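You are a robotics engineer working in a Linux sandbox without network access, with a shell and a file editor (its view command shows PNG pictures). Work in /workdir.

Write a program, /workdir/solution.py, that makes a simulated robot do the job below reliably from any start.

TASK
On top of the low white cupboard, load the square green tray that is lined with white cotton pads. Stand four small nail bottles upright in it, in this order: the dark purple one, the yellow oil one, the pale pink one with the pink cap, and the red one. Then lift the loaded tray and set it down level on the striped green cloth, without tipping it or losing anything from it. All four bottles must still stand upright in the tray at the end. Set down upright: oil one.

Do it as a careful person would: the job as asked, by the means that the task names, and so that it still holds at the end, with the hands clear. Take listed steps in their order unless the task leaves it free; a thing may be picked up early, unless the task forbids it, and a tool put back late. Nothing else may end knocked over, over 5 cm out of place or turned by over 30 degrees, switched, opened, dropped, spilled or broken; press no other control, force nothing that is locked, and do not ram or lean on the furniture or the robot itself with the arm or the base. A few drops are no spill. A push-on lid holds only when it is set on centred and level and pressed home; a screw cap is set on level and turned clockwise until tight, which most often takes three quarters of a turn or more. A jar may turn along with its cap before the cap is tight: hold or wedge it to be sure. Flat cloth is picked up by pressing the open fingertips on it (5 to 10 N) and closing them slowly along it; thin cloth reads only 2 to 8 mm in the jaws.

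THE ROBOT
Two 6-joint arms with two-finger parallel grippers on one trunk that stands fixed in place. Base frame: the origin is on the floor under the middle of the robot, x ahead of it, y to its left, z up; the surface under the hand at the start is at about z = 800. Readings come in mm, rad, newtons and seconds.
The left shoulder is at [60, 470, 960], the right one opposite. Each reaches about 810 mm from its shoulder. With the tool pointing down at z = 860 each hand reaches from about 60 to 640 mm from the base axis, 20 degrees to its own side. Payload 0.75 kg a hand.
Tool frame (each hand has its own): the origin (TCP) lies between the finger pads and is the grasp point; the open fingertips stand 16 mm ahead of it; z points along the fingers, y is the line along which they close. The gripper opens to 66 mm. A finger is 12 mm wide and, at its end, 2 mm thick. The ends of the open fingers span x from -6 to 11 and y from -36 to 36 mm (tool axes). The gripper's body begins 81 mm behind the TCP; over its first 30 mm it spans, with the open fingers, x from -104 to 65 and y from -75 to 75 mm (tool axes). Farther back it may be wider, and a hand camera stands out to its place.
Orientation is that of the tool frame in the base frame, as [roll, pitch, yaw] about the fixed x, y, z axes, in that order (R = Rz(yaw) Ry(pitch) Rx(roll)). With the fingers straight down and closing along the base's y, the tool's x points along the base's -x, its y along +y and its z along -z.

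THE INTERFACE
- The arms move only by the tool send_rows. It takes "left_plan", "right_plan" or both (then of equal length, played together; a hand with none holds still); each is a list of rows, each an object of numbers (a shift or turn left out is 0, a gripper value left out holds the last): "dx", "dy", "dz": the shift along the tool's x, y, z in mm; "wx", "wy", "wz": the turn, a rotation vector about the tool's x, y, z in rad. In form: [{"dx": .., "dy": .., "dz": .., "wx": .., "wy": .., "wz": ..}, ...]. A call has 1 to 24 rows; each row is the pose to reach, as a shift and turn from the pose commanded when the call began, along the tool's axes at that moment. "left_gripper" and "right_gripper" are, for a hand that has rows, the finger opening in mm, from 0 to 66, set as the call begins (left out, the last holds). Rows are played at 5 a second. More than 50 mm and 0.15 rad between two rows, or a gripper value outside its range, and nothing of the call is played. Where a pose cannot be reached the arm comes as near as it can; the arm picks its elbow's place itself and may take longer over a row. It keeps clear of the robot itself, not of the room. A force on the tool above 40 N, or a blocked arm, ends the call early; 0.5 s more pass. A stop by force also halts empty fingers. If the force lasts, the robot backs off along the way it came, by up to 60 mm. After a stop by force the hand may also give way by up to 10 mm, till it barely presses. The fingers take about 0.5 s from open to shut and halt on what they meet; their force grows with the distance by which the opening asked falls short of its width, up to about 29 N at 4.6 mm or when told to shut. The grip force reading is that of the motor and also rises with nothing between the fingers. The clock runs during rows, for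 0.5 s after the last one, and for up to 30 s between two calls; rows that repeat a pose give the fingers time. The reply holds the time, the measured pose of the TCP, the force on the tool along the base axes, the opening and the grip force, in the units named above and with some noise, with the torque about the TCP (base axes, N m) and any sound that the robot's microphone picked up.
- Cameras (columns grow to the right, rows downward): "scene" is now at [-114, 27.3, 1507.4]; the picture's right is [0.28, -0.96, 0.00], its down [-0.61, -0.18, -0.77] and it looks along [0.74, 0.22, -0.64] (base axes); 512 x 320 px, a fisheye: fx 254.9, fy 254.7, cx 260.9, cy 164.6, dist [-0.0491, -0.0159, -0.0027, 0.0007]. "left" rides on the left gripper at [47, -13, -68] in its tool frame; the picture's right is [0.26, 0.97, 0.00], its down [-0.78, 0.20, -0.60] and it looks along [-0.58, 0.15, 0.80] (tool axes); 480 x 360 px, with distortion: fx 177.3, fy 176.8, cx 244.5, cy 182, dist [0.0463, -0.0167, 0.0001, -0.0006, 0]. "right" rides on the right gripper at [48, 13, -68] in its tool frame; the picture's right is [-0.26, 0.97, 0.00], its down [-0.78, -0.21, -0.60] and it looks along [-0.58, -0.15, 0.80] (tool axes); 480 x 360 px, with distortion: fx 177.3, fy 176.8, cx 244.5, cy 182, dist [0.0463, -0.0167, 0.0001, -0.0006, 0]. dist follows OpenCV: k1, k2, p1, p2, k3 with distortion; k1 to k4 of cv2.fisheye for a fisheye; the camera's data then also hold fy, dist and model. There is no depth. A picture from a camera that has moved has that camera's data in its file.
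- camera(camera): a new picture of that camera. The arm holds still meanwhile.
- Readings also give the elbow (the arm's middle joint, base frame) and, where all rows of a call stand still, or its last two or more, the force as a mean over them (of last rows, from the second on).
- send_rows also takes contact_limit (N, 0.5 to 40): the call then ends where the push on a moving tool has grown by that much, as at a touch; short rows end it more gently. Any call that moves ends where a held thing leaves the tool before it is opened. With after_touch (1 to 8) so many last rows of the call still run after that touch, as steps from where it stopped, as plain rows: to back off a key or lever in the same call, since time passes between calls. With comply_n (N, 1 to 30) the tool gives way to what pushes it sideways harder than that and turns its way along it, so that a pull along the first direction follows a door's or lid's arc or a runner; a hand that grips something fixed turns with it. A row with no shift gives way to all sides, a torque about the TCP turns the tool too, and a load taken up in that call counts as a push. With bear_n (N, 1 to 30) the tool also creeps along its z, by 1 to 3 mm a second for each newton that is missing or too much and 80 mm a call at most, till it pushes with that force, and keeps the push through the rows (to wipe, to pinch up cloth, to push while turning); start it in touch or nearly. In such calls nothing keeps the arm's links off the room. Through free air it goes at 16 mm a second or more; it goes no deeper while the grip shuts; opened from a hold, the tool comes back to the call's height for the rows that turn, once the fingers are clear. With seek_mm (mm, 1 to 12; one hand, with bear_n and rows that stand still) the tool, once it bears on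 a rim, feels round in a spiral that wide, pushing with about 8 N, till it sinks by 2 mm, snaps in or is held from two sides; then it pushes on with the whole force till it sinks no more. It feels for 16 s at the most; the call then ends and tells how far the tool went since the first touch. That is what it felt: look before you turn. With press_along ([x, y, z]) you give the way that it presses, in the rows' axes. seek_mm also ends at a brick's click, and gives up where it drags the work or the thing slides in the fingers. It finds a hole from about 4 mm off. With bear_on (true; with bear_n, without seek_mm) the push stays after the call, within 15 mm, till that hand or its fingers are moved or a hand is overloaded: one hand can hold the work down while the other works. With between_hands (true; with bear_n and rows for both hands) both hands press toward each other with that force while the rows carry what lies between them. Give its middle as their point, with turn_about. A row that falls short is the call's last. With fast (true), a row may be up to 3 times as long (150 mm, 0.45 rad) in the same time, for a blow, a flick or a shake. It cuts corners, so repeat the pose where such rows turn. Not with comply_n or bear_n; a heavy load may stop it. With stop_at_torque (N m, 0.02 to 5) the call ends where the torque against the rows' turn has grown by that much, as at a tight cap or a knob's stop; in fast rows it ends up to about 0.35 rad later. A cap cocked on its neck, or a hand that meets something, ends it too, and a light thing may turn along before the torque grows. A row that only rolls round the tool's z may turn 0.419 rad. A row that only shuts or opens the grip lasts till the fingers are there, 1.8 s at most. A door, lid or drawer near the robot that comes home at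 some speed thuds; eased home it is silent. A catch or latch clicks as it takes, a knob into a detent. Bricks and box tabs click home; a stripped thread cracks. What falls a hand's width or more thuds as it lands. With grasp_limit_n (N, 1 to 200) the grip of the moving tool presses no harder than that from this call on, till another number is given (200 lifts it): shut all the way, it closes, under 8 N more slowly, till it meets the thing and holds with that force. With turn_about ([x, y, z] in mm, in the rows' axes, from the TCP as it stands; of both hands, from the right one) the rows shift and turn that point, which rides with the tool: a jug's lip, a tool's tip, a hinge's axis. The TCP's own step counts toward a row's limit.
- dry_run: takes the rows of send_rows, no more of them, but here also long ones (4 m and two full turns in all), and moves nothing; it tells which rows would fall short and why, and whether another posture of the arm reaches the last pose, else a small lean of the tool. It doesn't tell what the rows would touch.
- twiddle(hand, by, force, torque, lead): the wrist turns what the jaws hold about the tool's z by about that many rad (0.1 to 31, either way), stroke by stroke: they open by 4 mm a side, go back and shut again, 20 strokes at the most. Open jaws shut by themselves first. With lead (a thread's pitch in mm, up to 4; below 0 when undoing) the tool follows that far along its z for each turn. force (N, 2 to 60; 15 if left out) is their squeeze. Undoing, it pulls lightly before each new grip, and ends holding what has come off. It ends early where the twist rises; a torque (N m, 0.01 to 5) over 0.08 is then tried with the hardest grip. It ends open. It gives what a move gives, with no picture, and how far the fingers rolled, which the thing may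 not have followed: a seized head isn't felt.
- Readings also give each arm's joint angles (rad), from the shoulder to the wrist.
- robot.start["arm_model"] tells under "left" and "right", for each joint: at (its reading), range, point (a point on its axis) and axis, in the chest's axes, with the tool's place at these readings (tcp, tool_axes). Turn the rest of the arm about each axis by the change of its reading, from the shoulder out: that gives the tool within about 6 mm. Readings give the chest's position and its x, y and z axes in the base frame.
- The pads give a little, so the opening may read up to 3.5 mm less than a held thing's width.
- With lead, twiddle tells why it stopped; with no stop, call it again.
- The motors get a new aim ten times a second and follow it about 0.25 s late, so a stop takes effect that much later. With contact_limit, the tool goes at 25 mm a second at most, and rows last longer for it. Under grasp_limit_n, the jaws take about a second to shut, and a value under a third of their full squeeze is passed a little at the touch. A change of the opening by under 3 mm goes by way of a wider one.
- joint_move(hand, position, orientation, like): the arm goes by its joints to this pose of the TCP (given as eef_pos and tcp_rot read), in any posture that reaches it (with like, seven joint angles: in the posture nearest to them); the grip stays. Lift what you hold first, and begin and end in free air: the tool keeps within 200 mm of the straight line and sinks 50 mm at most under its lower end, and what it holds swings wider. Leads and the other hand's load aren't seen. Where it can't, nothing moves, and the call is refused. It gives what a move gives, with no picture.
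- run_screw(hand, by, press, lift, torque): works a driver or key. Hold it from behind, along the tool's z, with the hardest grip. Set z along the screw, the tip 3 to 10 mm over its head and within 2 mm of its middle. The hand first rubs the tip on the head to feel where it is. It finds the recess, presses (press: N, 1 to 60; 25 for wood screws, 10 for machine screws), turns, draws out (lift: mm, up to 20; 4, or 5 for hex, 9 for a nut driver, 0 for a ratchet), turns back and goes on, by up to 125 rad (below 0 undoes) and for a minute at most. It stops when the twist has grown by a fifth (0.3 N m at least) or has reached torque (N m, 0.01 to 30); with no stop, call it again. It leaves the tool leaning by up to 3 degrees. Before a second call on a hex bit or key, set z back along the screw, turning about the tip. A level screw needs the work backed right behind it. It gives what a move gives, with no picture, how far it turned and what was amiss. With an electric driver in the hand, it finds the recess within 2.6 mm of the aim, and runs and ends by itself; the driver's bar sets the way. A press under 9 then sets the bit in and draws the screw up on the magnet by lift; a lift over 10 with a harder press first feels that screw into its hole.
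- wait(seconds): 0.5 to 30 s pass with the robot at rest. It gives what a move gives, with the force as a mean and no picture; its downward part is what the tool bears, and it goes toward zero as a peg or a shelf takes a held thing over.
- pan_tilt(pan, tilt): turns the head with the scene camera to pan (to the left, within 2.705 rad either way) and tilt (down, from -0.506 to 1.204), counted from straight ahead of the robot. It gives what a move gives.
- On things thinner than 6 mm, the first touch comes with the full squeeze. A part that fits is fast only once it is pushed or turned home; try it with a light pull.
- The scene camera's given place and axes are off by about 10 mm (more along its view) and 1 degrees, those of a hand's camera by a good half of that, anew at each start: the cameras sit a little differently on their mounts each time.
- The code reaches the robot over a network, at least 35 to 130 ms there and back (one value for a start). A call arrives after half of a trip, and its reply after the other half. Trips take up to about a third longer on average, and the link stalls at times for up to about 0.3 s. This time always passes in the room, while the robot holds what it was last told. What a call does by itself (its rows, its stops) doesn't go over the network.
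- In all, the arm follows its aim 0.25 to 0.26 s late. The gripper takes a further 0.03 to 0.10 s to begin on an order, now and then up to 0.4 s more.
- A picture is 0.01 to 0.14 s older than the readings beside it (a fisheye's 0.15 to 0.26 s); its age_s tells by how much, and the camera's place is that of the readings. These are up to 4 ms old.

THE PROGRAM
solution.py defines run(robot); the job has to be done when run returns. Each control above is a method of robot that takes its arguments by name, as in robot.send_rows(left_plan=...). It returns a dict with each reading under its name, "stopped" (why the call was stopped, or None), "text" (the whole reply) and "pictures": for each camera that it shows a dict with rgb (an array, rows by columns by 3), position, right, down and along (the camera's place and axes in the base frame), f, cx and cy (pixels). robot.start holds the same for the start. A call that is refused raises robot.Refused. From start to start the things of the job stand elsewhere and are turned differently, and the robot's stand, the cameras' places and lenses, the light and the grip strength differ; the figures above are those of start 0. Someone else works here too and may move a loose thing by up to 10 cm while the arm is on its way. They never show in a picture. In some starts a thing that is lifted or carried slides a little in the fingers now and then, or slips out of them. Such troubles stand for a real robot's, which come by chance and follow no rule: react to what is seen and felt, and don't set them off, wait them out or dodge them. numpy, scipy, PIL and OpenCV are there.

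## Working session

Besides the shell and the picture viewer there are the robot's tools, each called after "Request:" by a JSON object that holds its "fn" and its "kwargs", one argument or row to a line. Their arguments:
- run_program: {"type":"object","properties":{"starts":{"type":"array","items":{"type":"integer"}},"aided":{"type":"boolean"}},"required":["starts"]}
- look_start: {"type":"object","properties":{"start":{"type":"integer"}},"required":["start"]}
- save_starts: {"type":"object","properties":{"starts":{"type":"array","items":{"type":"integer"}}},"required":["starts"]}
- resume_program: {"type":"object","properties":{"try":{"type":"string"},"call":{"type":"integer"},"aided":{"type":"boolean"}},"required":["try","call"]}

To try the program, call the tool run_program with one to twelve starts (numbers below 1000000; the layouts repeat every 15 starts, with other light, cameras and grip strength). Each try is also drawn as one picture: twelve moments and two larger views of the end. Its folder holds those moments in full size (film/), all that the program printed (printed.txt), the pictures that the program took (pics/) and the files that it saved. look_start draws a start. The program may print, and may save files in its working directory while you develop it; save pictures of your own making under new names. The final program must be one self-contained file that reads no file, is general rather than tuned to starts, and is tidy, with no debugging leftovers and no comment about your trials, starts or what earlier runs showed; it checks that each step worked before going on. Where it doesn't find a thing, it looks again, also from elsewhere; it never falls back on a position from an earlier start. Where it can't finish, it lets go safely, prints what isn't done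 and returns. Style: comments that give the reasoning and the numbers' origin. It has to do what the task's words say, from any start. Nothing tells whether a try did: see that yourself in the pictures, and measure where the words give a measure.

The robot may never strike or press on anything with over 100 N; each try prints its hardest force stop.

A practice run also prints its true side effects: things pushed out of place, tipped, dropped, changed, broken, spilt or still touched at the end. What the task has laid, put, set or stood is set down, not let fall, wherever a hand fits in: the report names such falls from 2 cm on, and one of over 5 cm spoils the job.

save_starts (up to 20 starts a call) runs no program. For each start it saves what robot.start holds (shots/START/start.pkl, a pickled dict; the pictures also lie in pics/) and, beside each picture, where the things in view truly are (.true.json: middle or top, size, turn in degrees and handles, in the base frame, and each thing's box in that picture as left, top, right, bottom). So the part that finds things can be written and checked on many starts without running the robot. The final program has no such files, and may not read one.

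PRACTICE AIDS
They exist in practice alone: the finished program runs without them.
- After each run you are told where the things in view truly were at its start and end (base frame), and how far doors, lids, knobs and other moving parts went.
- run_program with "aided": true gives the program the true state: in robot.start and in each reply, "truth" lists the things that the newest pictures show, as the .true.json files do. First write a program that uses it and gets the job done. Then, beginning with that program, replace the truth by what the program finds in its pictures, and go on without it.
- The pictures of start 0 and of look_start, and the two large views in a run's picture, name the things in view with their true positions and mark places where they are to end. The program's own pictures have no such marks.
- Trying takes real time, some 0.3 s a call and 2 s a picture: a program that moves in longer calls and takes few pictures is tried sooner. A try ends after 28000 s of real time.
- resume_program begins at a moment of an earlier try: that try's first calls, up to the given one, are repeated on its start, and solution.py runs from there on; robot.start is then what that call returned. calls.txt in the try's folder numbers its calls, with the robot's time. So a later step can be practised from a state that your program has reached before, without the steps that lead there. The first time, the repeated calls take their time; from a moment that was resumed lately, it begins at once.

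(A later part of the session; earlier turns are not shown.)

Request:
{"fn": "run_program", "kwargs": {
  "starts": [21021,22022,23023,24024,25025,26026,27027,28028,29029,30030,31031]
}}

```text
start 21021: the program ran to its end; ended at 334 s after 179 calls; force stops 0; side effects: none; picture: runs/047_start21021/film.png
truly, at the start (base frame, mm): plum polish bottle middle [545.0, -90.0, 823.0], turned -90.0 degrees; pad tray top [431.0, -58.0, 804.0], turned 68.0 degrees; cuticle oil bottle middle [545.0, 10.0, 823.0], turned -90.0 degrees; pink gel bottle middle [500.0, 100.0, 823.0], turned -90.0 degrees; red polish bottle middle [390.0, 110.0, 823.0], turned -90.0 degrees; cotton pad tray middle [431.0, -58.0, 806.0], turned 68.0 degrees; small terry cloth middle [427.0, -252.0, 803.0], its own corners [[328.0, -148.0, 803.0], [322.0, -346.0, 803.0], [521.0, -352.0, 803.0], [527.0, -155.0, 803.0]], 100% lying open; red polish brush middle [390.0, 110.0, 841.0], turned -90.0 degrees; spray bottle trigger middle [363.0, 310.0, 1025.0], turned to -0.0 degrees (shut 0.0, open 20.0); pink gel brush middle [500.0, 100.0, 841.0], turned -90.0 degrees; cotton pad middle [411.0, -15.0, 802.0], its own corners [[428.0, -49.0, 802.0], [441.0, 0.0, 802.0], [394.0, 20.0, 802.0], [381.0, -29.0, 802.0]], 100% lying open; cotton pad middle [389.0, -70.0, 802.0], its own corners [[404.0, -106.0, 802.0], [420.0, -58.0, 802.0], [374.0, -35.0, 802.0], [359.0, -83.0, 802.0]], 100% lying open; spray bottle middle [400.0, 310.0, 935.0], turned 0.0 degrees; cotton pad middle [467.0, -37.0, 802.0], its own corners [[481.0, -73.0, 802.0], [499.0, -25.0, 802.0], [454.0, -1.0, 802.0], [436.0, -48.0, 802.0]], 100% lying open; cuticle oil brush middle [545.0, 10.0, 841.0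], turned -90.0 degrees; cotton pad middle [445.0, -92.0, 802.0], its own corners [[457.0, -129.0, 802.0], [477.0, -83.0, 802.0], [434.0, -56.0, 802.0], [414.0, -102.0, 802.0]], 100% lying open
truly, at the end (base frame, mm): plum polish bottle middle [397.0, -199.0, 830.0], turned -50.0 degrees; pad tray top [427.0, -249.0, 809.0], turned 89.0 degrees; cuticle oil bottle middle [415.0, -256.0, 830.0], turned -70.0 degrees; pink gel bottle middle [430.0, -213.0, 830.0], turned -60.0 degrees; red polish bottle middle [379.0, -282.0, 830.0], turned -86.0 degrees; cotton pad tray middle [427.0, -249.0, 811.0], turned 89.0 degrees; small terry cloth middle [428.0, -252.0, 803.0], its own corners [[329.0, -148.0, 803.0], [323.0, -345.0, 803.0], [521.0, -352.0, 803.0], [527.0, -155.0, 803.0]], 100% lying open; red polish brush middle [379.0, -282.0, 848.0], turned -86.0 degrees; cuticle oil brush middle [415.0, -255.0, 848.0], turned -70.0 degrees; plum polish brush middle [397.0, -199.0, 848.0], turned -50.0 degrees; pink gel brush middle [430.0, -213.0, 848.0], turned -60.0 degrees; cotton pad middle [386.0, -269.0, 808.0], its own corners [[410.0, -295.0, 807.0], [405.0, -246.0, 807.0], [367.0, -243.0, 807.0], [363.0, -291.0, 807.0]], 100% lying open; spray bottle middle [400.0, 310.0, 935.0], turned 0.0 degrees; cotton pad middle [450.0, -265.0, 807.0], its own corners [[475.0, -294.0, 807.0], [475.0, -244.0, 807.0], [425.0, -236.0, 807.0], [425.0, -287.0, 807.0]], 100% lying open; cotton pad middle [403.0, -207.0, 807.0], its own corners [[429.0, -232.0, 807.0], [427.0, -185.0, 807.0], [377.0, -184.0, 807.0], [382.0, -229.0, 807.0]], 95% lying open; cotton pad middle [463.0, -207.0, 810.0], its own corners [[488.0, -235.0, 807.0], [487.0, -187.0, 817.0], [437.0, -184.0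, 820.0], [438.0, -228.0, 807.0]], 100% lying open
truly, parts that move: spray bottle trigger turns from 0 (shut) to 20 (open) degrees: -0 at the start, -0 to -0 on the way, -0 at the end; body lotion pump bottle pump slides from 0 (shut) to 13 (open) mm: -0 at the start, -0 to -0 on the way, -0 at the end
The four bottles stand in the tray, and the tray stands on the cloth.

start 22022: the program ran to its end; ended at 910 s after 450 calls; force stops 0; side effects: none; picture: runs/047_start22022/film.png
truly, at the start (base frame, mm): plum polish bottle middle [545.0, -90.0, 823.0], turned -90.0 degrees; pad tray top [411.0, -8.0, 804.0], turned -90.0 degrees; cuticle oil bottle middle [545.0, 10.0, 823.0], turned -90.0 degrees; pink gel bottle middle [500.0, 100.0, 823.0], turned -90.0 degrees; red polish bottle middle [390.0, 110.0, 823.0], turned -90.0 degrees; cotton pad tray middle [411.0, -8.0, 806.0], turned -90.0 degrees; small terry cloth middle [427.0, -252.0, 803.0], its own corners [[328.0, -148.0, 803.0], [322.0, -346.0, 803.0], [521.0, -352.0, 803.0], [527.0, -155.0, 803.0]], 100% lying open; red polish brush middle [390.0, 110.0, 841.0], turned -90.0 degrees; spray bottle trigger middle [363.0, 310.0, 1025.0], turned to -0.0 degrees (shut 0.0, open 20.0); pink gel brush middle [500.0, 100.0, 841.0], turned -90.0 degrees; cotton pad middle [385.0, 18.0, 802.0], its own corners [[361.0, 48.0, 802.0], [359.0, -2.0, 802.0], [409.0, -11.0, 802.0], [410.0, 39.0, 802.0]], 100% lying open; spray bottle middle [400.0, 310.0, 935.0], turned 0.0 degrees; cotton pad middle [386.0, -41.0, 802.0], its own corners [[360.0, -13.0, 802.0], [361.0, -64.0, 802.0], [411.0, -70.0, 802.0], [410.0, -19.0, 802.0]], 100% lying open; cotton pad middle [445.0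, 19.0, 802.0], its own corners [[418.0, 46.0, 802.0], [422.0, -4.0, 802.0], [472.0, -8.0, 802.0], [469.0, 43.0, 802.0]], 100% lying open; cotton pad middle [446.0, -41.0, 802.0], its own corners [[417.0, -15.0, 802.0], [423.0, -65.0, 802.0], [474.0, -66.0, 802.0], [468.0, -16.0, 802.0]], 100% lying open; cuticle oil brush middle [545.0, 10.0, 841.0], turned -90.0 degrees
truly, at the end (base frame, mm): plum polish bottle middle [405.0, 14.0, 825.0], turned -71.0 degrees; pad tray top [411.0, -8.0, 804.0], turned -90.0 degrees; cuticle oil bottle middle [406.0, -29.0, 825.0], turned -83.0 degrees; pink gel bottle middle [516.0, 108.0, 823.0], turned -77.0 degrees; red polish bottle middle [390.0, 110.0, 823.0], turned -90.0 degrees; cotton pad tray middle [411.0, -8.0, 806.0], turned -90.0 degrees; small terry cloth middle [427.0, -252.0, 803.0], its own corners [[328.0, -148.0, 803.0], [322.0, -346.0, 803.0], [521.0, -352.0, 803.0], [527.0, -155.0, 803.0]], 100% lying open; pink gel brush middle [516.0, 108.0, 841.0], turned -77.0 degrees; plum polish brush middle [406.0, 14.0, 843.0], turned -71.0 degrees; red polish brush middle [390.0, 110.0, 841.0], turned -90.0 degrees; cotton pad middle [445.0, 19.0, 802.0], its own corners [[418.0, 46.0, 802.0], [422.0, -4.0, 802.0], [472.0, -8.0, 802.0], [469.0, 43.0, 802.0]], 100% lying open; cuticle oil brush middle [406.0, -29.0, 843.0], turned -83.0 degrees; cotton bud middle [604.0, 70.0, 804.0], turned -90.0 degrees; cotton bud box lid middle [620.0, 70.0, 819.0], turned -90.0 degrees; cotton pad middle [385.0, 18.0, 802.0], its own corners [[360.0, 48.0, 802.0], [359.0, -2.0, 802.0], [409.0, -11.0, 802.0], [410.0, 40.0, 802.0]], 100% lying open; cotton bud box middle [620.0, 70.0, 811.0], turned -90.0 degrees
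truly, parts that move: spray bottle trigger turns from 0 (shut) to 20 (open) degrees: -0 at the start, -0 to -0 on the way, -0 at the end; body lotion pump bottle pump slides from 0 (shut) to 13 (open) mm: -0 at the start, -0 to -0 on the way, -0 at the end
A step failed: the right arm cannot reach [377. -53. 881.].
A step failed: the right arm cannot reach [376. -52. 888.].
A step failed: the right arm cannot reach [375. -52. 888.].
A step failed: the right arm cannot reach [376. -51. 890.].
A step failed: the right arm cannot reach [377. -54. 889.].
A step failed: the right arm cannot reach [375. -53. 886.].
A step failed: the right arm cannot reach [375. -52. 888.].
A step failed: the right arm cannot reach [375. -53. 887.].
A step failed: the right arm cannot reach [376. -52. 890.].
A step failed: the right arm cannot reach [375. -53. 889.].
A step failed: the right arm cannot reach [375. -53. 886.].
A step failed: the right arm cannot reach [375. -53. 887.].
Not done: the pink bottle is not stood in the tray; the red bottle is not stood in the tray; the loaded tray is not set down on the cloth.

start 23023: the program ran to its end; ended at 466 s after 245 calls; force stops 0; side effects: none; picture: runs/047_start23023/film.png
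truly, at the start (base frame, mm): plum polish bottle middle [495.0, -90.0, 823.0], turned -90.0 degrees; pad tray top [356.0, -25.0, 804.0], turned -178.0 degrees; cuticle oil bottle middle [495.0, 10.0, 823.0], turned -90.0 degrees; pink gel bottle middle [450.0, 100.0, 823.0], turned -90.0 degrees; red polish bottle middle [340.0, 110.0, 823.0], turned -90.0 degrees; cotton pad tray middle [356.0, -25.0, 806.0], turned -178.0 degrees; small terry cloth middle [377.0, -252.0, 803.0], its own corners [[278.0, -148.0, 803.0], [272.0, -346.0, 803.0], [471.0, -352.0, 803.0], [477.0, -155.0, 803.0]], 100% lying open; red polish brush middle [340.0, 110.0, 841.0], turned -90.0 degrees; spray bottle trigger middle [313.0, 310.0, 1025.0], turned to -0.0 degrees (shut 0.0, open 20.0); pink gel brush middle [450.0, 100.0, 841.0], turned -90.0 degrees; spray bottle middle [350.0, 310.0, 935.0], turned 0.0 degrees; cotton pad middle [322.0, 0.0, 802.0], its own corners [[350.0, 26.0, 802.0], [299.0, 24.0, 802.0], [294.0, -26.0, 802.0], [345.0, -24.0, 802.0]], 100% lying open; cotton pad middle [382.0, 2.0, 802.0], its own corners [[411.0, 27.0, 802.0], [361.0, 27.0, 802.0], [353.0, -23.0, 802.0], [403.0, -23.0, 802.0]], 100% lying open; cuticle oil brush middle [495.0, 10.0, 841.0], turned -90.0 degrees; lid middle [570.0, 190.0, 927.0], turned -90.0 degrees; cotton pad middle [324.0, -61.0, 802.0], its own corners [[349.0, -31.0, 802.0], [299.0, -39.0, 802.0], [299.0, -89.0, 802.0], [349.0, -82.0, 802.0]], 100% lying open
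truly, at the end (base frame, mm): plum polish bottle middle [332.0, -295.0, 830.0], turned -79.0 degrees; pad tray top [380.0, -246.0, 809.0], turned -180.0 degrees; cuticle oil bottle middle [371.0, -266.0, 830.0], turned -97.0 degrees; pink gel bottle middle [331.0, -200.0, 830.0], turned -82.0 degrees; red polish bottle middle [366.0, -223.0, 830.0], turned -53.0 degrees; cotton pad tray middle [380.0, -246.0, 811.0], turned -180.0 degrees; small terry cloth middle [378.0, -252.0, 803.0], its own corners [[278.0, -148.0, 803.0], [272.0, -346.0, 803.0], [471.0, -352.0, 803.0], [477.0, -155.0, 803.0]], 100% lying open; spray bottle trigger middle [313.0, 310.0, 1025.0], turned to -0.0 degrees (shut 0.0, open 20.0); plum polish brush middle [332.0, -295.0, 848.0], turned -79.0 degrees; pink gel brush middle [331.0, -199.0, 848.0], turned -82.0 degrees; red polish brush middle [366.0, -223.0, 848.0], turned -53.0 degrees; cuticle oil brush middle [371.0, -266.0, 848.0], turned -97.0 degrees; cotton pad middle [342.0, -222.0, 807.0], its own corners [[369.0, -197.0, 807.0], [319.0, -198.0, 807.0], [317.0, -246.0, 807.0], [363.0, -247.0, 807.0]], 100% lying open; cotton pad middle [345.0, -282.0, 807.0], its own corners [[371.0, -253.0, 807.0], [320.0, -259.0, 807.0], [319.0, -309.0, 807.0], [369.0, -304.0, 807.0]], 100% lying open; cotton pad middle [404.0, -223.0, 807.0], its own corners [[433.0, -198.0, 807.0], [383.0, -197.0, 807.0], [374.0, -247.0, 807.0], [425.0, -248.0, 807.0]], 100% lying open; cotton pad middle [405.0, -281.0, 807.0], its own corners [[432.0, -254.0, 807.0], [382.0, -258.0, 807.0], [378.0, -308.0, 807.0], [428.0, -305.0, 807.0]], 100% lying open
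truly, parts that move: spray bottle trigger turns from 0 (shut) to 20 (open) degrees: -0 at the start, -0 to -0 on the way, -0 at the end; body lotion pump bottle pump slides from 0 (shut) to 13 (open) mm: -0 at the start, -0 to -0 on the way, -0 at the end
A step failed: the oil bottle has slid to the end of its cap.
A step failed: the red bottle has slid to the end of its cap.
The four bottles stand in the tray, and the tray stands on the cloth.

start 24024: the program ran to its end; ended at 343 s after 174 calls; force stops 0; side effects: none; picture: runs/047_start24024/film.png
truly, at the start (base frame, mm): plum polish bottle middle [495.0, -140.0, 823.0], turned -90.0 degrees; pad tray top [364.0, -69.0, 804.0], turned -74.0 degrees; cuticle oil bottle middle [495.0, -40.0, 823.0], turned -90.0 degrees; pink gel bottle middle [450.0, 50.0, 823.0], turned -90.0 degrees; red polish bottle middle [340.0, 60.0, 823.0], turned -90.0 degrees; cotton pad tray middle [364.0, -69.0, 806.0], turned -74.0 degrees; small terry cloth middle [377.0, -302.0, 803.0], its own corners [[278.0, -198.0, 803.0], [272.0, -396.0, 803.0], [471.0, -402.0, 803.0], [477.0, -205.0, 803.0]], 100% lying open; red polish brush middle [340.0, 60.0, 841.0], turned -90.0 degrees; spray bottle trigger middle [313.0, 260.0, 1025.0], turned to -0.0 degrees (shut 0.0, open 20.0); pink gel brush middle [450.0, 50.0, 841.0], turned -90.0 degrees; plum polish brush middle [495.0, -140.0, 841.0], turned -90.0 degrees; spray bottle middle [350.0, 260.0, 935.0], turned 0.0 degrees; lid middle [570.0, 140.0, 927.0], turned -90.0 degrees; cotton pad middle [390.0, -34.0, 802.0], its own corners [[356.0, -15.0, 802.0], [373.0, -63.0, 802.0], [423.0, -52.0, 802.0], [406.0, -5.0, 802.0]], 100% lying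 open; cuticle oil brush middle [495.0, -40.0, 841.0], turned -90.0 degrees; cotton pad middle [332.0, -51.0, 802.0], its own corners [[300.0, -29.0, 802.0], [312.0, -78.0, 802.0], [363.0, -73.0, 802.0], [351.0, -24.0, 802.0]], 100% lying open
truly, at the end (base frame, mm): plum polish bottle middle [368.0, -278.0, 830.0], turned -85.0 degrees; pad tray top [376.0, -299.0, 809.0], turned -90.0 degrees; cuticle oil bottle middle [331.0, -342.0, 830.0], turned -101.0 degrees; pink gel bottle middle [368.0, -321.0, 830.0], turned -109.0 degrees; red polish bottle middle [328.0, -256.0, 830.0], turned -128.0 degrees; cotton pad tray middle [376.0, -299.0, 811.0], turned -90.0 degrees; small terry cloth middle [378.0, -302.0, 803.0], its own corners [[278.0, -199.0, 803.0], [272.0, -396.0, 803.0], [471.0, -402.0, 803.0], [477.0, -205.0, 803.0]], 100% lying open; spray bottle trigger middle [313.0, 260.0, 1025.0], turned to -0.0 degrees (shut 0.0, open 20.0); cuticle oil brush middle [331.0, -342.0, 848.0], turned -101.0 degrees; pink gel brush middle [369.0, -320.0, 848.0], turned -109.0 degrees; red polish brush middle [328.0, -255.0, 848.0], turned -128.0 degrees; plum polish brush middle [369.0, -278.0, 848.0], turned -85.0 degrees; spray bottle middle [350.0, 260.0, 935.0], turned 0.0 degrees; cotton pad middle [349.0, -332.0, 807.0], its own corners [[323.0, -304.0, 807.0], [324.0, -354.0, 807.0], [375.0, -361.0, 807.0], [373.0, -310.0, 807.0]], 100% lying open; cotton pad middle [349.0, -277.0, 807.0], its own corners [[325.0, -247.0, 807.0], [323.0, -297.0, 807.0], [373.0, -306.0, 807.0], [375.0, -256.0, 807.0]], 100% lying open; cotton pad middle [409.0, -334.0, 807.0], its own corners [[382.0, -307.0, 807.0], [385.0, -357.0, 807.0], [436.0, -361.0, 807.0], [432.0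, -310.0, 807.0]], 100% lying open
truly, parts that move: spray bottle trigger turns from 0 (shut) to 20 (open) degrees: -0 at the start, -0 to -0 on the way, -0 at the end; body lotion pump bottle pump slides from 0 (shut) to 13 (open) mm: -0 at the start, -0 to -0 on the way, -0 at the end
The four bottles stand in the tray, and the tray stands on the cloth.

start 25025: the program ran to its end; ended at 337 s after 175 calls; force stops 0; side effects: none; picture: runs/047_start25025/film.png
truly, at the start (base frame, mm): plum polish bottle middle [545.0, -90.0, 823.0], turned -90.0 degrees; pad tray top [431.0, -25.0, 804.0], turned -107.0 degrees; cuticle oil bottle middle [545.0, 10.0, 823.0], turned -90.0 degrees; pink gel bottle middle [500.0, 100.0, 823.0], turned -90.0 degrees; red polish bottle middle [390.0, 110.0, 823.0], turned -90.0 degrees; cotton pad tray middle [431.0, -25.0, 806.0], turned -107.0 degrees; small terry cloth middle [427.0, -252.0, 803.0], its own corners [[328.0, -148.0, 803.0], [322.0, -346.0, 803.0], [521.0, -352.0, 803.0], [527.0, -155.0, 803.0]], 100% lying open; red polish brush middle [390.0, 110.0, 841.0], turned -90.0 degrees; spray bottle trigger middle [363.0, 310.0, 1025.0], turned to -0.0 degrees (shut 0.0, open 20.0); cotton pad middle [414.0, 8.0, 802.0], its own corners [[399.0, 43.0, 802.0], [383.0, -4.0, 802.0], [428.0, -28.0, 802.0], [444.0, 20.0, 802.0]], 100% lying open; pink gel brush middle [500.0, 100.0, 841.0], turned -90.0 degrees; spray bottle middle [400.0, 310.0, 935.0], turned 0.0 degrees; cotton pad middle [397.0, -50.0, 802.0], its own corners [[380.0, -15.0, 802.0], [367.0, -64.0, 802.0], [413.0, -84.0, 802.0], [427.0, -35.0, 802.0]], 100% lying open; cotton pad middle [455.0, -66.0, 802.0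], its own corners [[435.0, -34.0, 802.0], [426.0, -83.0, 802.0], [475.0, -99.0, 802.0], [483.0, -49.0, 802.0]], 100% lying open; plum polish brush middle [545.0, -90.0, 841.0], turned -90.0 degrees; cotton pad middle [472.0, -9.0, 802.0], its own corners [[453.0, 25.0, 802.0], [442.0, -25.0, 802.0], [490.0, -43.0, 802.0], [501.0, 6.0, 802.0]], 100% lying open
truly, at the end (base frame, mm): plum polish bottle middle [449.0, -253.0, 830.0], turned -63.0 degrees; pad tray top [427.0, -245.0, 809.0], turned -90.0 degrees; cuticle oil bottle middle [468.0, -287.0, 830.0], turned -58.0 degrees; pink gel bottle middle [389.0, -289.0, 830.0], turned -75.0 degrees; red polish bottle middle [406.0, -254.0, 830.0], turned -106.0 degrees; cotton pad tray middle [427.0, -245.0, 811.0], turned -90.0 degrees; small terry cloth middle [428.0, -252.0, 803.0], its own corners [[328.0, -148.0, 803.0], [322.0, -346.0, 803.0], [521.0, -352.0, 803.0], [527.0, -155.0, 803.0]], 100% lying open; pink gel brush middle [389.0, -289.0, 848.0], turned -75.0 degrees; red polish brush middle [407.0, -254.0, 848.0], turned -106.0 degrees; plum polish brush middle [449.0, -253.0, 848.0], turned -63.0 degrees; cuticle oil brush middle [468.0, -287.0, 848.0], turned -58.0 degrees; cotton pad middle [402.0, -286.0, 808.0], its own corners [[376.0, -261.0, 807.0], [380.0, -308.0, 808.0], [429.0, -307.0, 807.0], [425.0, -267.0, 807.0]], 95% lying open; spray bottle middle [400.0, 310.0, 935.0], turned 0.0 degrees; cotton pad middle [402.0, -226.0, 807.0], its own corners [[378.0, -197.0, 807.0], [376.0, -247.0, 807.0], [425.0, -256.0, 807.0], [428.0, -206.0, 807.0]], 100% lying open; cotton pad middle [462.0, -282.0, 807.0], its own corners [[433.0, -257.0, 807.0], [440.0, -306.0, 807.0], [490.0, -307.0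, 807.0], [484.0, -257.0, 807.0]], 100% lying open; cotton pad middle [461.0, -223.0, 807.0], its own corners [[433.0, -196.0, 807.0], [437.0, -246.0, 807.0], [488.0, -250.0, 807.0], [484.0, -199.0, 807.0]], 100% lying open
truly, parts that move: spray bottle trigger turns from 0 (shut) to 20 (open) degrees: -0 at the start, -0 to -0 on the way, -0 at the end; body lotion pump bottle pump slides from 0 (shut) to 13 (open) mm: -0 at the start, -0 to -0 on the way, -0 at the end
The four bottles stand in the tray, and the tray stands on the cloth.

start 26026: the program ran to its end; ended at 341 s after 180 calls; force stops 0; side effects: none; picture: runs/047_start26026/film.png
truly, at the start (base frame, mm): pad tray top [439.0, -11.0, 804.0], turned -11.0 degrees; cuticle oil bottle middle [545.0, 10.0, 823.0], turned -90.0 degrees; pink gel bottle middle [500.0, 100.0, 823.0], turned -90.0 degrees; red polish bottle middle [390.0, 110.0, 823.0], turned -90.0 degrees; cotton pad tray middle [439.0, -11.0, 806.0], turned -11.0 degrees; small terry cloth middle [427.0, -252.0, 803.0], its own corners [[328.0, -148.0, 803.0], [322.0, -346.0, 803.0], [521.0, -352.0, 803.0], [527.0, -155.0, 803.0]], 100% lying open; spray bottle trigger middle [363.0, 310.0, 1025.0], turned to -0.0 degrees (shut 0.0, open 20.0); red polish brush middle [390.0, 110.0, 841.0], turned -90.0 degrees; cotton pad middle [408.0, -32.0, 802.0], its own corners [[375.0, -50.0, 802.0], [424.0, -61.0, 802.0], [442.0, -14.0, 802.0], [392.0, -2.0, 802.0]], 100% lying open; spray bottle middle [400.0, 310.0, 935.0], turned 0.0 degrees; cotton pad middle [467.0, -42.0, 802.0], its own corners [[434.0, -62.0, 802.0], [484.0, -71.0, 802.0], [500.0, -23.0, 802.0], [450.0, -14.0, 802.0]], 100%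 lying open; pink gel brush middle [500.0, 100.0, 841.0], turned -90.0 degrees; cotton pad middle [419.0, 28.0, 802.0], its own corners [[387.0, 6.0, 802.0], [437.0, 0.0, 802.0], [450.0, 49.0, 802.0], [400.0, 55.0, 802.0]], 100% lying open; cuticle oil brush middle [545.0, 10.0, 841.0], turned -90.0 degrees; cotton pad middle [478.0, 17.0, 802.0], its own corners [[447.0, -6.0, 802.0], [497.0, -10.0, 802.0], [508.0, 40.0, 802.0], [458.0, 43.0, 802.0]], 100% lying open; hand cream tube middle [620.0, -50.0, 865.0], turned 90.0 degrees
truly, at the end (base frame, mm): plum polish bottle middle [389.0, -200.0, 830.0], turned -61.0 degrees; pad tray top [429.0, -244.0, 809.0], turned 0.0 degrees; cuticle oil bottle middle [423.0, -268.0, 830.0], turned -75.0 degrees; pink gel bottle middle [424.0, -217.0, 830.0], turned -62.0 degrees; red polish bottle middle [390.0, -287.0, 830.0], turned -100.0 degrees; cotton pad tray middle [429.0, -244.0, 811.0], turned 0.0 degrees; small terry cloth middle [427.0, -252.0, 803.0], its own corners [[328.0, -148.0, 803.0], [322.0, -346.0, 803.0], [521.0, -352.0, 803.0], [527.0, -155.0, 803.0]], 100% lying open; red polish brush middle [390.0, -287.0, 848.0], turned -100.0 degrees; cuticle oil brush middle [423.0, -268.0, 848.0], turned -75.0 degrees; plum polish brush middle [389.0, -200.0, 848.0], turned -61.0 degrees; pink gel brush middle [424.0, -217.0, 848.0], turned -62.0 degrees; spray bottle middle [400.0, 310.0, 935.0], turned 0.0 degrees; cotton pad middle [403.0, -271.0, 807.0], its own corners [[373.0, -295.0, 807.0], [423.0, -297.0, 807.0], [432.0, -247.0, 807.0], [382.0, -245.0, 807.0]], 100% lying open; cotton pad middle [402.0, -210.0, 807.0], its own corners [[375.0, -237.0, 807.0], [425.0, -234.0, 807.0], [429.0, -183.0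, 807.0], [379.0, -187.0, 807.0]], 100% lying open; cotton pad middle [462.0, -271.0, 807.0], its own corners [[433.0, -296.0, 807.0], [484.0, -296.0, 807.0], [490.0, -245.0, 807.0], [440.0, -246.0, 807.0]], 100% lying open; cotton pad middle [462.0, -210.0, 807.0], its own corners [[436.0, -239.0, 807.0], [486.0, -233.0, 807.0], [487.0, -182.0, 807.0], [437.0, -188.0, 807.0]], 100% lying open
truly, parts that move: spray bottle trigger turns from 0 (shut) to 20 (open) degrees: -0 at the start, -0 to -0 on the way, -0 at the end; body lotion pump bottle pump slides from 0 (shut) to 13 (open) mm: -0 at the start, -0 to -0 on the way, -0 at the end
The four bottles stand in the tray, and the tray stands on the cloth.

start 27027: the program ran to its end; ended at 333 s after 170 calls; force stops 0; side effects: none; picture: runs/047_start27027/film.png
truly, at the start (base frame, mm): plum polish bottle middle [495.0, -90.0, 823.0], turned -90.0 degrees; pad tray top [377.0, -17.0, 804.0], turned 98.0 degrees; cuticle oil bottle middle [495.0, 10.0, 823.0], turned -90.0 degrees; pink gel bottle middle [450.0, 100.0, 823.0], turned -90.0 degrees; red polish bottle middle [340.0, 110.0, 823.0], turned -90.0 degrees; cotton pad tray middle [377.0, -17.0, 806.0], turned 98.0 degrees; small terry cloth middle [377.0, -252.0, 803.0], its own corners [[278.0, -148.0, 803.0], [272.0, -346.0, 803.0], [471.0, -352.0, 803.0], [477.0, -155.0, 803.0]], 100% lying open; spray bottle trigger middle [313.0, 310.0, 1025.0], turned to -0.0 degrees (shut 0.0, open 20.0); red polish brush middle [340.0, 110.0, 841.0], turned -90.0 degrees; spray bottle middle [350.0, 310.0, 935.0], turned 0.0 degrees; pink gel brush middle [450.0, 100.0, 841.0], turned -90.0 degrees; cotton pad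 middle [346.0, -48.0, 802.0], its own corners [[377.0, -72.0, 802.0], [367.0, -22.0, 802.0], [316.0, -25.0, 802.0], [326.0, -74.0, 802.0]], 100% lying open; plum polish brush middle [495.0, -90.0, 841.0], turned -90.0 degrees; cotton pad middle [406.0, -40.0, 802.0], its own corners [[434.0, -66.0, 802.0], [429.0, -16.0, 802.0], [379.0, -14.0, 802.0], [383.0, -64.0, 802.0]], 100% lying open; cotton pad middle [338.0, 11.0, 802.0], its own corners [[370.0, -11.0, 802.0], [358.0, 38.0, 802.0], [307.0, 33.0, 802.0], [320.0, -16.0, 802.0]], 100% lying open; lid middle [570.0, 190.0, 927.0], turned -90.0 degrees
truly, at the end (base frame, mm): plum polish bottle middle [334.0, -291.0, 830.0], turned -88.0 degrees; pad tray top [379.0, -247.0, 809.0], turned 89.0 degrees; cuticle oil bottle middle [369.0, -231.0, 830.0], turned -87.0 degrees; pink gel bottle middle [371.0, -271.0, 830.0], turned -112.0 degrees; red polish bottle middle [337.0, -209.0, 830.0], turned -147.0 degrees; cotton pad tray middle [379.0, -247.0, 811.0], turned 89.0 degrees; small terry cloth middle [377.0, -252.0, 803.0], its own corners [[278.0, -148.0, 803.0], [272.0, -346.0, 803.0], [471.0, -352.0, 803.0], [477.0, -155.0, 803.0]], 100% lying open; spray bottle trigger middle [313.0, 310.0, 1025.0], turned to -0.0 degrees (shut 0.0, open 20.0); plum polish brush middle [334.0, -291.0, 848.0], turned -88.0 degrees; pink gel brush middle [371.0, -271.0, 848.0], turned -112.0 degrees; cuticle oil brush middle [369.0, -231.0, 848.0], turned -87.0 degrees; red polish brush middle [337.0, -210.0, 848.0], turned -147.0 degrees; spray bottle middle [350.0, 310.0, 935.0], turned 0.0 degrees; cotton pad middle [340.0, -276.0, 807.0], its own corners [[364.0, -306.0, 807.0], [364.0, -256.0, 807.0], [318.0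, -245.0, 807.0], [315.0, -296.0, 807.0]], 100% lying open; cotton pad middle [342.0, -219.0, 807.0], its own corners [[370.0, -245.0, 807.0], [364.0, -195.0, 807.0], [316.0, -193.0, 807.0], [320.0, -242.0, 807.0]], 100% lying open; cotton pad middle [403.0, -279.0, 807.0], its own corners [[426.0, -310.0, 807.0], [429.0, -259.0, 807.0], [380.0, -249.0, 807.0], [376.0, -299.0, 807.0]], 100% lying open
truly, parts that move: spray bottle trigger turns from 0 (shut) to 20 (open) degrees: -0 at the start, -0 to -0 on the way, -0 at the end; body lotion pump bottle pump slides from 0 (shut) to 13 (open) mm: -0 at the start, -0 to -0 on the way, -0 at the end
The four bottles stand in the tray, and the tray stands on the cloth.

start 28028: the program ran to its end; ended at 341 s after 177 calls; force stops 0; side effects: none; picture: runs/047_start28028/film.png
truly, at the start (base frame, mm): plum polish bottle middle [545.0, -90.0, 823.0], turned -90.0 degrees; pad tray top [408.0, -24.0, 804.0], turned -110.0 degrees; pink gel bottle middle [500.0, 100.0, 823.0], turned -90.0 degrees; red polish bottle middle [390.0, 110.0, 823.0], turned -90.0 degrees; cotton pad tray middle [408.0, -24.0, 806.0], turned -110.0 degrees; small terry cloth middle [427.0, -252.0, 803.0], its own corners [[328.0, -148.0, 803.0], [322.0, -346.0, 803.0], [521.0, -352.0, 803.0], [527.0, -155.0, 803.0]], 100% lying open; spray bottle trigger middle [363.0, 310.0, 1025.0], turned to -0.0 degrees (shut 0.0, open 20.0); red polish brush middle [390.0, 110.0, 841.0], turned -90.0 degrees; spray bottle middle [400.0, 310.0, 935.0], turned 0.0 degrees; pink gel brush middle [500.0, 100.0, 841.0], turned -90.0 degrees; cotton pad middle [393.0, 10.0, 802.0], its own corners [[381.0, 46.0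, 802.0], [361.0, 0.0, 802.0], [405.0, -26.0, 802.0], [424.0, 20.0, 802.0]], 100% lying open; cotton pad middle [372.0, -46.0, 802.0], its own corners [[358.0, -11.0, 802.0], [341.0, -58.0, 802.0], [386.0, -82.0, 802.0], [403.0, -34.0, 802.0]], 100% lying open; cotton pad middle [450.0, -11.0, 802.0], its own corners [[434.0, 24.0, 802.0], [419.0, -24.0, 802.0], [465.0, -45.0, 802.0], [480.0, 3.0, 802.0]], 100% lying open; cuticle oil brush middle [545.0, 10.0, 841.0], turned -90.0 degrees; lid middle [620.0, 190.0, 927.0], turned -90.0 degrees; cotton pad middle [429.0, -67.0, 802.0], its own corners [[411.0, -33.0, 802.0], [399.0, -82.0, 802.0], [447.0, -101.0, 802.0], [458.0, -51.0, 802.0]], 100% lying open
truly, at the end (base frame, mm): plum polish bottle middle [444.0, -250.0, 830.0], turned -58.0 degrees; pad tray top [423.0, -246.0, 809.0], turned -90.0 degrees; cuticle oil bottle middle [464.0, -288.0, 830.0], turned -68.0 degrees; pink gel bottle middle [382.0, -288.0, 830.0], turned -72.0 degrees; red polish bottle middle [400.0, -257.0, 830.0], turned -99.0 degrees; cotton pad tray middle [423.0, -246.0, 811.0], turned -90.0 degrees; small terry cloth middle [428.0, -252.0, 803.0], its own corners [[328.0, -148.0, 803.0], [323.0, -346.0, 803.0], [521.0, -352.0, 803.0], [527.0, -155.0, 803.0]], 100% lying open; pink gel brush middle [382.0, -289.0, 848.0], turned -72.0 degrees; red polish brush middle [400.0, -257.0, 848.0], turned -99.0 degrees; plum polish brush middle [444.0, -250.0, 848.0], turned -58.0 degrees; cuticle oil brush middle [464.0, -288.0, 848.0], turned -68.0 degrees; spray bottle middle [400.0, 310.0, 935.0], turned 0.0 degrees; cotton pad middle [397.0, -283.0, 807.0], its own corners [[370.0, -258.0, 807.0], [375.0, -307.0, 807.0], [424.0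, -306.0, 807.0], [420.0, -260.0, 807.0]], 100% lying open; cotton pad middle [399.0, -222.0, 807.0], its own corners [[375.0, -192.0, 807.0], [373.0, -242.0, 807.0], [423.0, -252.0, 807.0], [425.0, -201.0, 807.0]], 100% lying open; cotton pad middle [458.0, -278.0, 807.0], its own corners [[429.0, -252.0, 807.0], [436.0, -302.0, 807.0], [486.0, -303.0, 807.0], [480.0, -253.0, 807.0]], 100% lying open; cotton pad middle [458.0, -219.0, 807.0], its own corners [[430.0, -192.0, 807.0], [434.0, -241.0, 807.0], [484.0, -246.0, 807.0], [481.0, -195.0, 807.0]], 100% lying open
truly, parts that move: spray bottle trigger turns from 0 (shut) to 20 (open) degrees: -0 at the start, -0 to -0 on the way, -0 at the end; body lotion pump bottle pump slides from 0 (shut) to 13 (open) mm: -0 at the start, -0 to -0 on the way, -0 at the end
The four bottles stand in the tray, and the tray stands on the cloth.

start 29029: the program ran to its end; ended at 341 s after 176 calls; force stops 0; side effects: none; picture: runs/047_start29029/film.png
truly, at the start (base frame, mm): plum polish bottle middle [495.0, -90.0, 823.0], turned -90.0 degrees; pad tray top [355.0, -62.0, 804.0], turned -92.0 degrees; cuticle oil bottle middle [495.0, 10.0, 823.0], turned -90.0 degrees; pink gel bottle middle [450.0, 100.0, 823.0], turned -90.0 degrees; red polish bottle middle [340.0, 110.0, 823.0], turned -90.0 degrees; cotton pad tray middle [355.0, -62.0, 806.0], turned -92.0 degrees; small terry cloth middle [377.0, -252.0, 803.0], its own corners [[278.0, -148.0, 803.0], [272.0, -346.0, 803.0], [471.0, -352.0, 803.0], [477.0, -155.0, 803.0]], 100% lying open; red polish brush middle [340.0, 110.0, 841.0], turned -90.0 degrees; pink gel brush middle [450.0, 100.0, 841.0], turned -90.0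 degrees; spray bottle trigger middle [313.0, 310.0, 1025.0], turned to -0.0 degrees (shut 0.0, open 20.0); cuticle oil brush middle [495.0, 10.0, 841.0], turned -90.0 degrees; spray bottle middle [350.0, 310.0, 935.0], turned 0.0 degrees; cotton pad middle [330.0, -35.0, 802.0], its own corners [[307.0, -4.0, 802.0], [303.0, -54.0, 802.0], [353.0, -65.0, 802.0], [357.0, -15.0, 802.0]], 100% lying open; lid middle [570.0, 190.0, 927.0], turned -90.0 degrees; cotton pad middle [390.0, -37.0, 802.0], its own corners [[364.0, -8.0, 802.0], [366.0, -59.0, 802.0], [416.0, -65.0, 802.0], [415.0, -14.0, 802.0]], 100% lying open; plum polish brush middle [495.0, -90.0, 841.0], turned -90.0 degrees
truly, at the end (base frame, mm): plum polish bottle middle [335.0, -289.0, 830.0], turned -72.0 degrees; pad tray top [380.0, -246.0, 809.0], turned -90.0 degrees; cuticle oil bottle middle [374.0, -268.0, 830.0], turned -112.0 degrees; pink gel bottle middle [334.0, -205.0, 830.0], turned -84.0 degrees; red polish bottle middle [371.0, -225.0, 830.0], turned -52.0 degrees; cotton pad tray middle [380.0, -246.0, 811.0], turned -90.0 degrees; small terry cloth middle [377.0, -252.0, 803.0], its own corners [[277.0, -149.0, 803.0], [272.0, -346.0, 803.0], [470.0, -352.0, 803.0], [475.0, -155.0, 803.0]], 100% lying open; spray bottle trigger middle [313.0, 310.0, 1025.0], turned to -0.0 degrees (shut 0.0, open 20.0); plum polish brush middle [335.0, -289.0, 848.0], turned -72.0 degrees; cuticle oil brush middle [374.0, -268.0, 848.0], turned -112.0 degrees; pink gel brush middle [334.0, -205.0, 848.0], turned -84.0 degrees; red polish brush middle [371.0, -225.0, 848.0], turned -52.0 degrees; spray bottle middle [350.0, 310.0, 935.0], turned 0.0 degrees; cotton pad middle [354.0, -280.0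, 807.0], its own corners [[328.0, -252.0, 807.0], [329.0, -302.0, 807.0], [380.0, -309.0, 807.0], [379.0, -258.0, 807.0]], 100% lying open; cotton pad middle [354.0, -220.0, 807.0], its own corners [[329.0, -191.0, 807.0], [328.0, -241.0, 807.0], [378.0, -249.0, 807.0], [379.0, -199.0, 807.0]], 100% lying open; cotton pad middle [415.0, -280.0, 807.0], its own corners [[387.0, -254.0, 807.0], [392.0, -304.0, 807.0], [442.0, -306.0, 805.0], [437.0, -256.0, 807.0]], 100% lying open
truly, parts that move: spray bottle trigger turns from 0 (shut) to 20 (open) degrees: -0 at the start, -0 to -0 on the way, -0 at the end; body lotion pump bottle pump slides from 0 (shut) to 13 (open) mm: -0 at the start, -0 to -0 on the way, -0 at the end
The four bottles stand in the tray, and the tray stands on the cloth.

start 30030: the program ran to its end; ended at 343 s after 174 calls; force stops 0; side effects: none; picture: runs/047_start30030/film.png
truly, at the start (base frame, mm): plum polish bottle middle [545.0, -90.0, 823.0], turned -90.0 degrees; pad tray top [392.0, -63.0, 804.0], turned -7.0 degrees; cuticle oil bottle middle [545.0, 10.0, 823.0], turned -90.0 degrees; pink gel bottle middle [500.0, 100.0, 823.0], turned -90.0 degrees; red polish bottle middle [390.0, 110.0, 823.0], turned -90.0 degrees; cotton pad tray middle [392.0, -63.0, 806.0], turned -7.0 degrees; small terry cloth middle [427.0, -252.0, 803.0], its own corners [[328.0, -148.0, 803.0], [322.0, -346.0, 803.0], [521.0, -352.0, 803.0], [527.0, -155.0, 803.0]], 100% lying open; red polish brush middle [390.0, 110.0, 841.0], turned -90.0 degrees; spray bottle trigger middle [363.0, 310.0, 1025.0], turned to -0.0 degrees (shut 0.0, open 20.0); cotton pad middle [362.0, -85.0, 802.0], its own corners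 [[330.0, -105.0, 802.0], [379.0, -114.0, 802.0], [395.0, -65.0, 802.0], [345.0, -57.0, 802.0]], 100% lying open; spray bottle middle [400.0, 310.0, 935.0], turned 0.0 degrees; pink gel brush middle [500.0, 100.0, 841.0], turned -90.0 degrees; cotton pad middle [422.0, -93.0, 802.0], its own corners [[390.0, -115.0, 802.0], [440.0, -120.0, 802.0], [453.0, -71.0, 802.0], [403.0, -66.0, 802.0]], 100% lying open; cotton pad middle [370.0, -25.0, 802.0], its own corners [[339.0, -49.0, 802.0], [390.0, -52.0, 802.0], [400.0, -2.0, 802.0], [350.0, 1.0, 802.0]], 100% lying open; cotton pad middle [429.0, -33.0, 802.0], its own corners [[400.0, -58.0, 802.0], [450.0, -59.0, 802.0], [458.0, -8.0, 802.0], [408.0, -8.0, 802.0]], 100% lying open; plum polish brush middle [545.0, -90.0, 841.0], turned -90.0 degrees
truly, at the end (base frame, mm): plum polish bottle middle [383.0, -197.0, 830.0], turned -39.0 degrees; pad tray top [432.0, -242.0, 809.0], turned 2.0 degrees; cuticle oil bottle middle [413.0, -266.0, 830.0], turned -72.0 degrees; pink gel bottle middle [403.0, -218.0, 830.0], turned -66.0 degrees; red polish bottle middle [386.0, -282.0, 830.0], turned -94.0 degrees; cotton pad tray middle [432.0, -242.0, 811.0], turned 2.0 degrees; small terry cloth middle [431.0, -252.0, 803.0], its own corners [[331.0, -149.0, 803.0], [326.0, -346.0, 803.0], [524.0, -352.0, 803.0], [529.0, -155.0, 803.0]], 100% lying open; red polish brush middle [386.0, -282.0, 848.0], turned -94.0 degrees; cuticle oil brush middle [413.0, -266.0, 848.0], turned -72.0 degrees; pink gel brush middle [403.0, -218.0, 848.0], turned -66.0 degrees; plum polish brush middle [382.0, -196.0, 848.0], turned -39.0 degrees; spray bottle middle [400.0, 310.0, 935.0], turned 0.0 degrees; cotton pad middle [404.0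, -268.0, 807.0], its own corners [[376.0, -294.0, 807.0], [426.0, -293.0, 807.0], [432.0, -243.0, 807.0], [382.0, -244.0, 807.0]], 100% lying open; cotton pad middle [400.0, -206.0, 808.0], its own corners [[373.0, -233.0, 807.0], [424.0, -229.0, 807.0], [426.0, -180.0, 813.0], [376.0, -183.0, 807.0]], 100% lying open; cotton pad middle [458.0, -264.0, 807.0], its own corners [[432.0, -292.0, 807.0], [482.0, -286.0, 807.0], [483.0, -235.0, 807.0], [433.0, -241.0, 807.0]], 100% lying open; cotton pad middle [456.0, -204.0, 810.0], its own corners [[433.0, -235.0, 807.0], [482.0, -224.0, 807.0], [479.0, -176.0, 819.0], [430.0, -184.0, 810.0]], 100% lying open
truly, parts that move: spray bottle trigger turns from 0 (shut) to 20 (open) degrees: -0 at the start, -0 to -0 on the way, -0 at the end; body lotion pump bottle pump slides from 0 (shut) to 13 (open) mm: -0 at the start, -0 to -0 on the way, -0 at the end
The four bottles stand in the tray, and the tray stands on the cloth.

start 31031: the program ran to its end; ended at 327 s after 169 calls; force stops 0; side effects: none; picture: runs/047_start31031/film.png
truly, at the start (base frame, mm): plum polish bottle middle [545.0, -90.0, 823.0], turned -90.0 degrees; pad tray top [436.0, -75.0, 804.0], turned -1.0 degrees; pink gel bottle middle [500.0, 100.0, 823.0], turned -90.0 degrees; red polish bottle middle [390.0, 110.0, 823.0], turned -90.0 degrees; cotton pad tray middle [436.0, -75.0, 806.0], turned -1.0 degrees; small terry cloth middle [427.0, -252.0, 803.0], its own corners [[328.0, -148.0, 803.0], [322.0, -346.0, 803.0], [521.0, -352.0, 803.0], [527.0, -155.0, 803.0]], 100% lying open; red polish brush middle [390.0, 110.0, 841.0], turned -90.0 degrees; spray bottle trigger middle [363.0, 310.0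, 1025.0], turned to -0.0 degrees (shut 0.0, open 20.0); spray bottle middle [400.0, 310.0, 935.0], turned 0.0 degrees; pink gel brush middle [500.0, 100.0, 841.0], turned -90.0 degrees; cotton pad middle [410.0, -40.0, 802.0], its own corners [[382.0, -67.0, 802.0], [432.0, -64.0, 802.0], [437.0, -14.0, 802.0], [386.0, -17.0, 802.0]], 100% lying open; cotton pad middle [469.0, -41.0, 802.0], its own corners [[443.0, -69.0, 802.0], [493.0, -64.0, 802.0], [495.0, -13.0, 802.0], [445.0, -18.0, 802.0]], 100% lying open; cotton pad middle [409.0, -101.0, 802.0], its own corners [[379.0, -124.0, 802.0], [429.0, -127.0, 802.0], [439.0, -77.0, 802.0], [389.0, -75.0, 802.0]], 100% lying open; lid middle [620.0, 190.0, 927.0], turned -90.0 degrees; cotton pad middle [469.0, -101.0, 802.0], its own corners [[440.0, -127.0, 802.0], [491.0, -126.0, 802.0], [498.0, -76.0, 802.0], [447.0, -76.0, 802.0]], 100% lying open; plum polish brush middle [545.0, -90.0, 841.0], turned -90.0 degrees
truly, at the end (base frame, mm): plum polish bottle middle [377.0, -289.0, 830.0], turned -79.0 degrees; pad tray top [427.0, -248.0, 809.0], turned -4.0 degrees; cuticle oil bottle middle [382.0, -198.0, 830.0], turned -88.0 degrees; pink gel bottle middle [426.0, -267.0, 830.0], turned -115.0 degrees; red polish bottle middle [422.0, -230.0, 830.0], turned -59.0 degrees; cotton pad tray middle [427.0, -248.0, 811.0], turned -4.0 degrees; small terry cloth middle [428.0, -252.0, 803.0], its own corners [[328.0, -148.0, 803.0], [322.0, -345.0, 803.0], [521.0, -352.0, 803.0], [527.0, -155.0, 803.0]], 100% lying open; plum polish brush middle [377.0, -290.0, 848.0], turned -79.0 degrees; pink gel brush middle [426.0, -267.0, 848.0], turned -115.0 degrees; red polish brush middle [422.0, -230.0, 848.0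], turned -59.0 degrees; cuticle oil brush middle [382.0, -198.0, 848.0], turned -88.0 degrees; spray bottle middle [400.0, 310.0, 935.0], turned 0.0 degrees; cotton pad middle [398.0, -273.0, 807.0], its own corners [[367.0, -295.0, 807.0], [417.0, -301.0, 807.0], [430.0, -252.0, 807.0], [379.0, -246.0, 807.0]], 100% lying open; cotton pad middle [402.0, -215.0, 807.0], its own corners [[374.0, -240.0, 807.0], [423.0, -240.0, 807.0], [431.0, -190.0, 807.0], [380.0, -190.0, 807.0]], 100% lying open; cotton pad middle [458.0, -277.0, 807.0], its own corners [[428.0, -300.0, 807.0], [478.0, -303.0, 807.0], [488.0, -253.0, 807.0], [438.0, -250.0, 807.0]], 100% lying open; cotton pad middle [462.0, -219.0, 808.0], its own corners [[434.0, -246.0, 807.0], [485.0, -243.0, 807.0], [489.0, -192.0, 807.0], [438.0, -195.0, 807.0]], 100% lying open
truly, parts that move: spray bottle trigger turns from 0 (shut) to 20 (open) degrees: -0 at the start, -0 to -0 on the way, -0 at the end; body lotion pump bottle pump slides from 0 (shut) to 13 (open) mm: -0 at the start, -0 to -0 on the way, -0 at the end
The four bottles stand in the tray, and the tray stands on the cloth.
```

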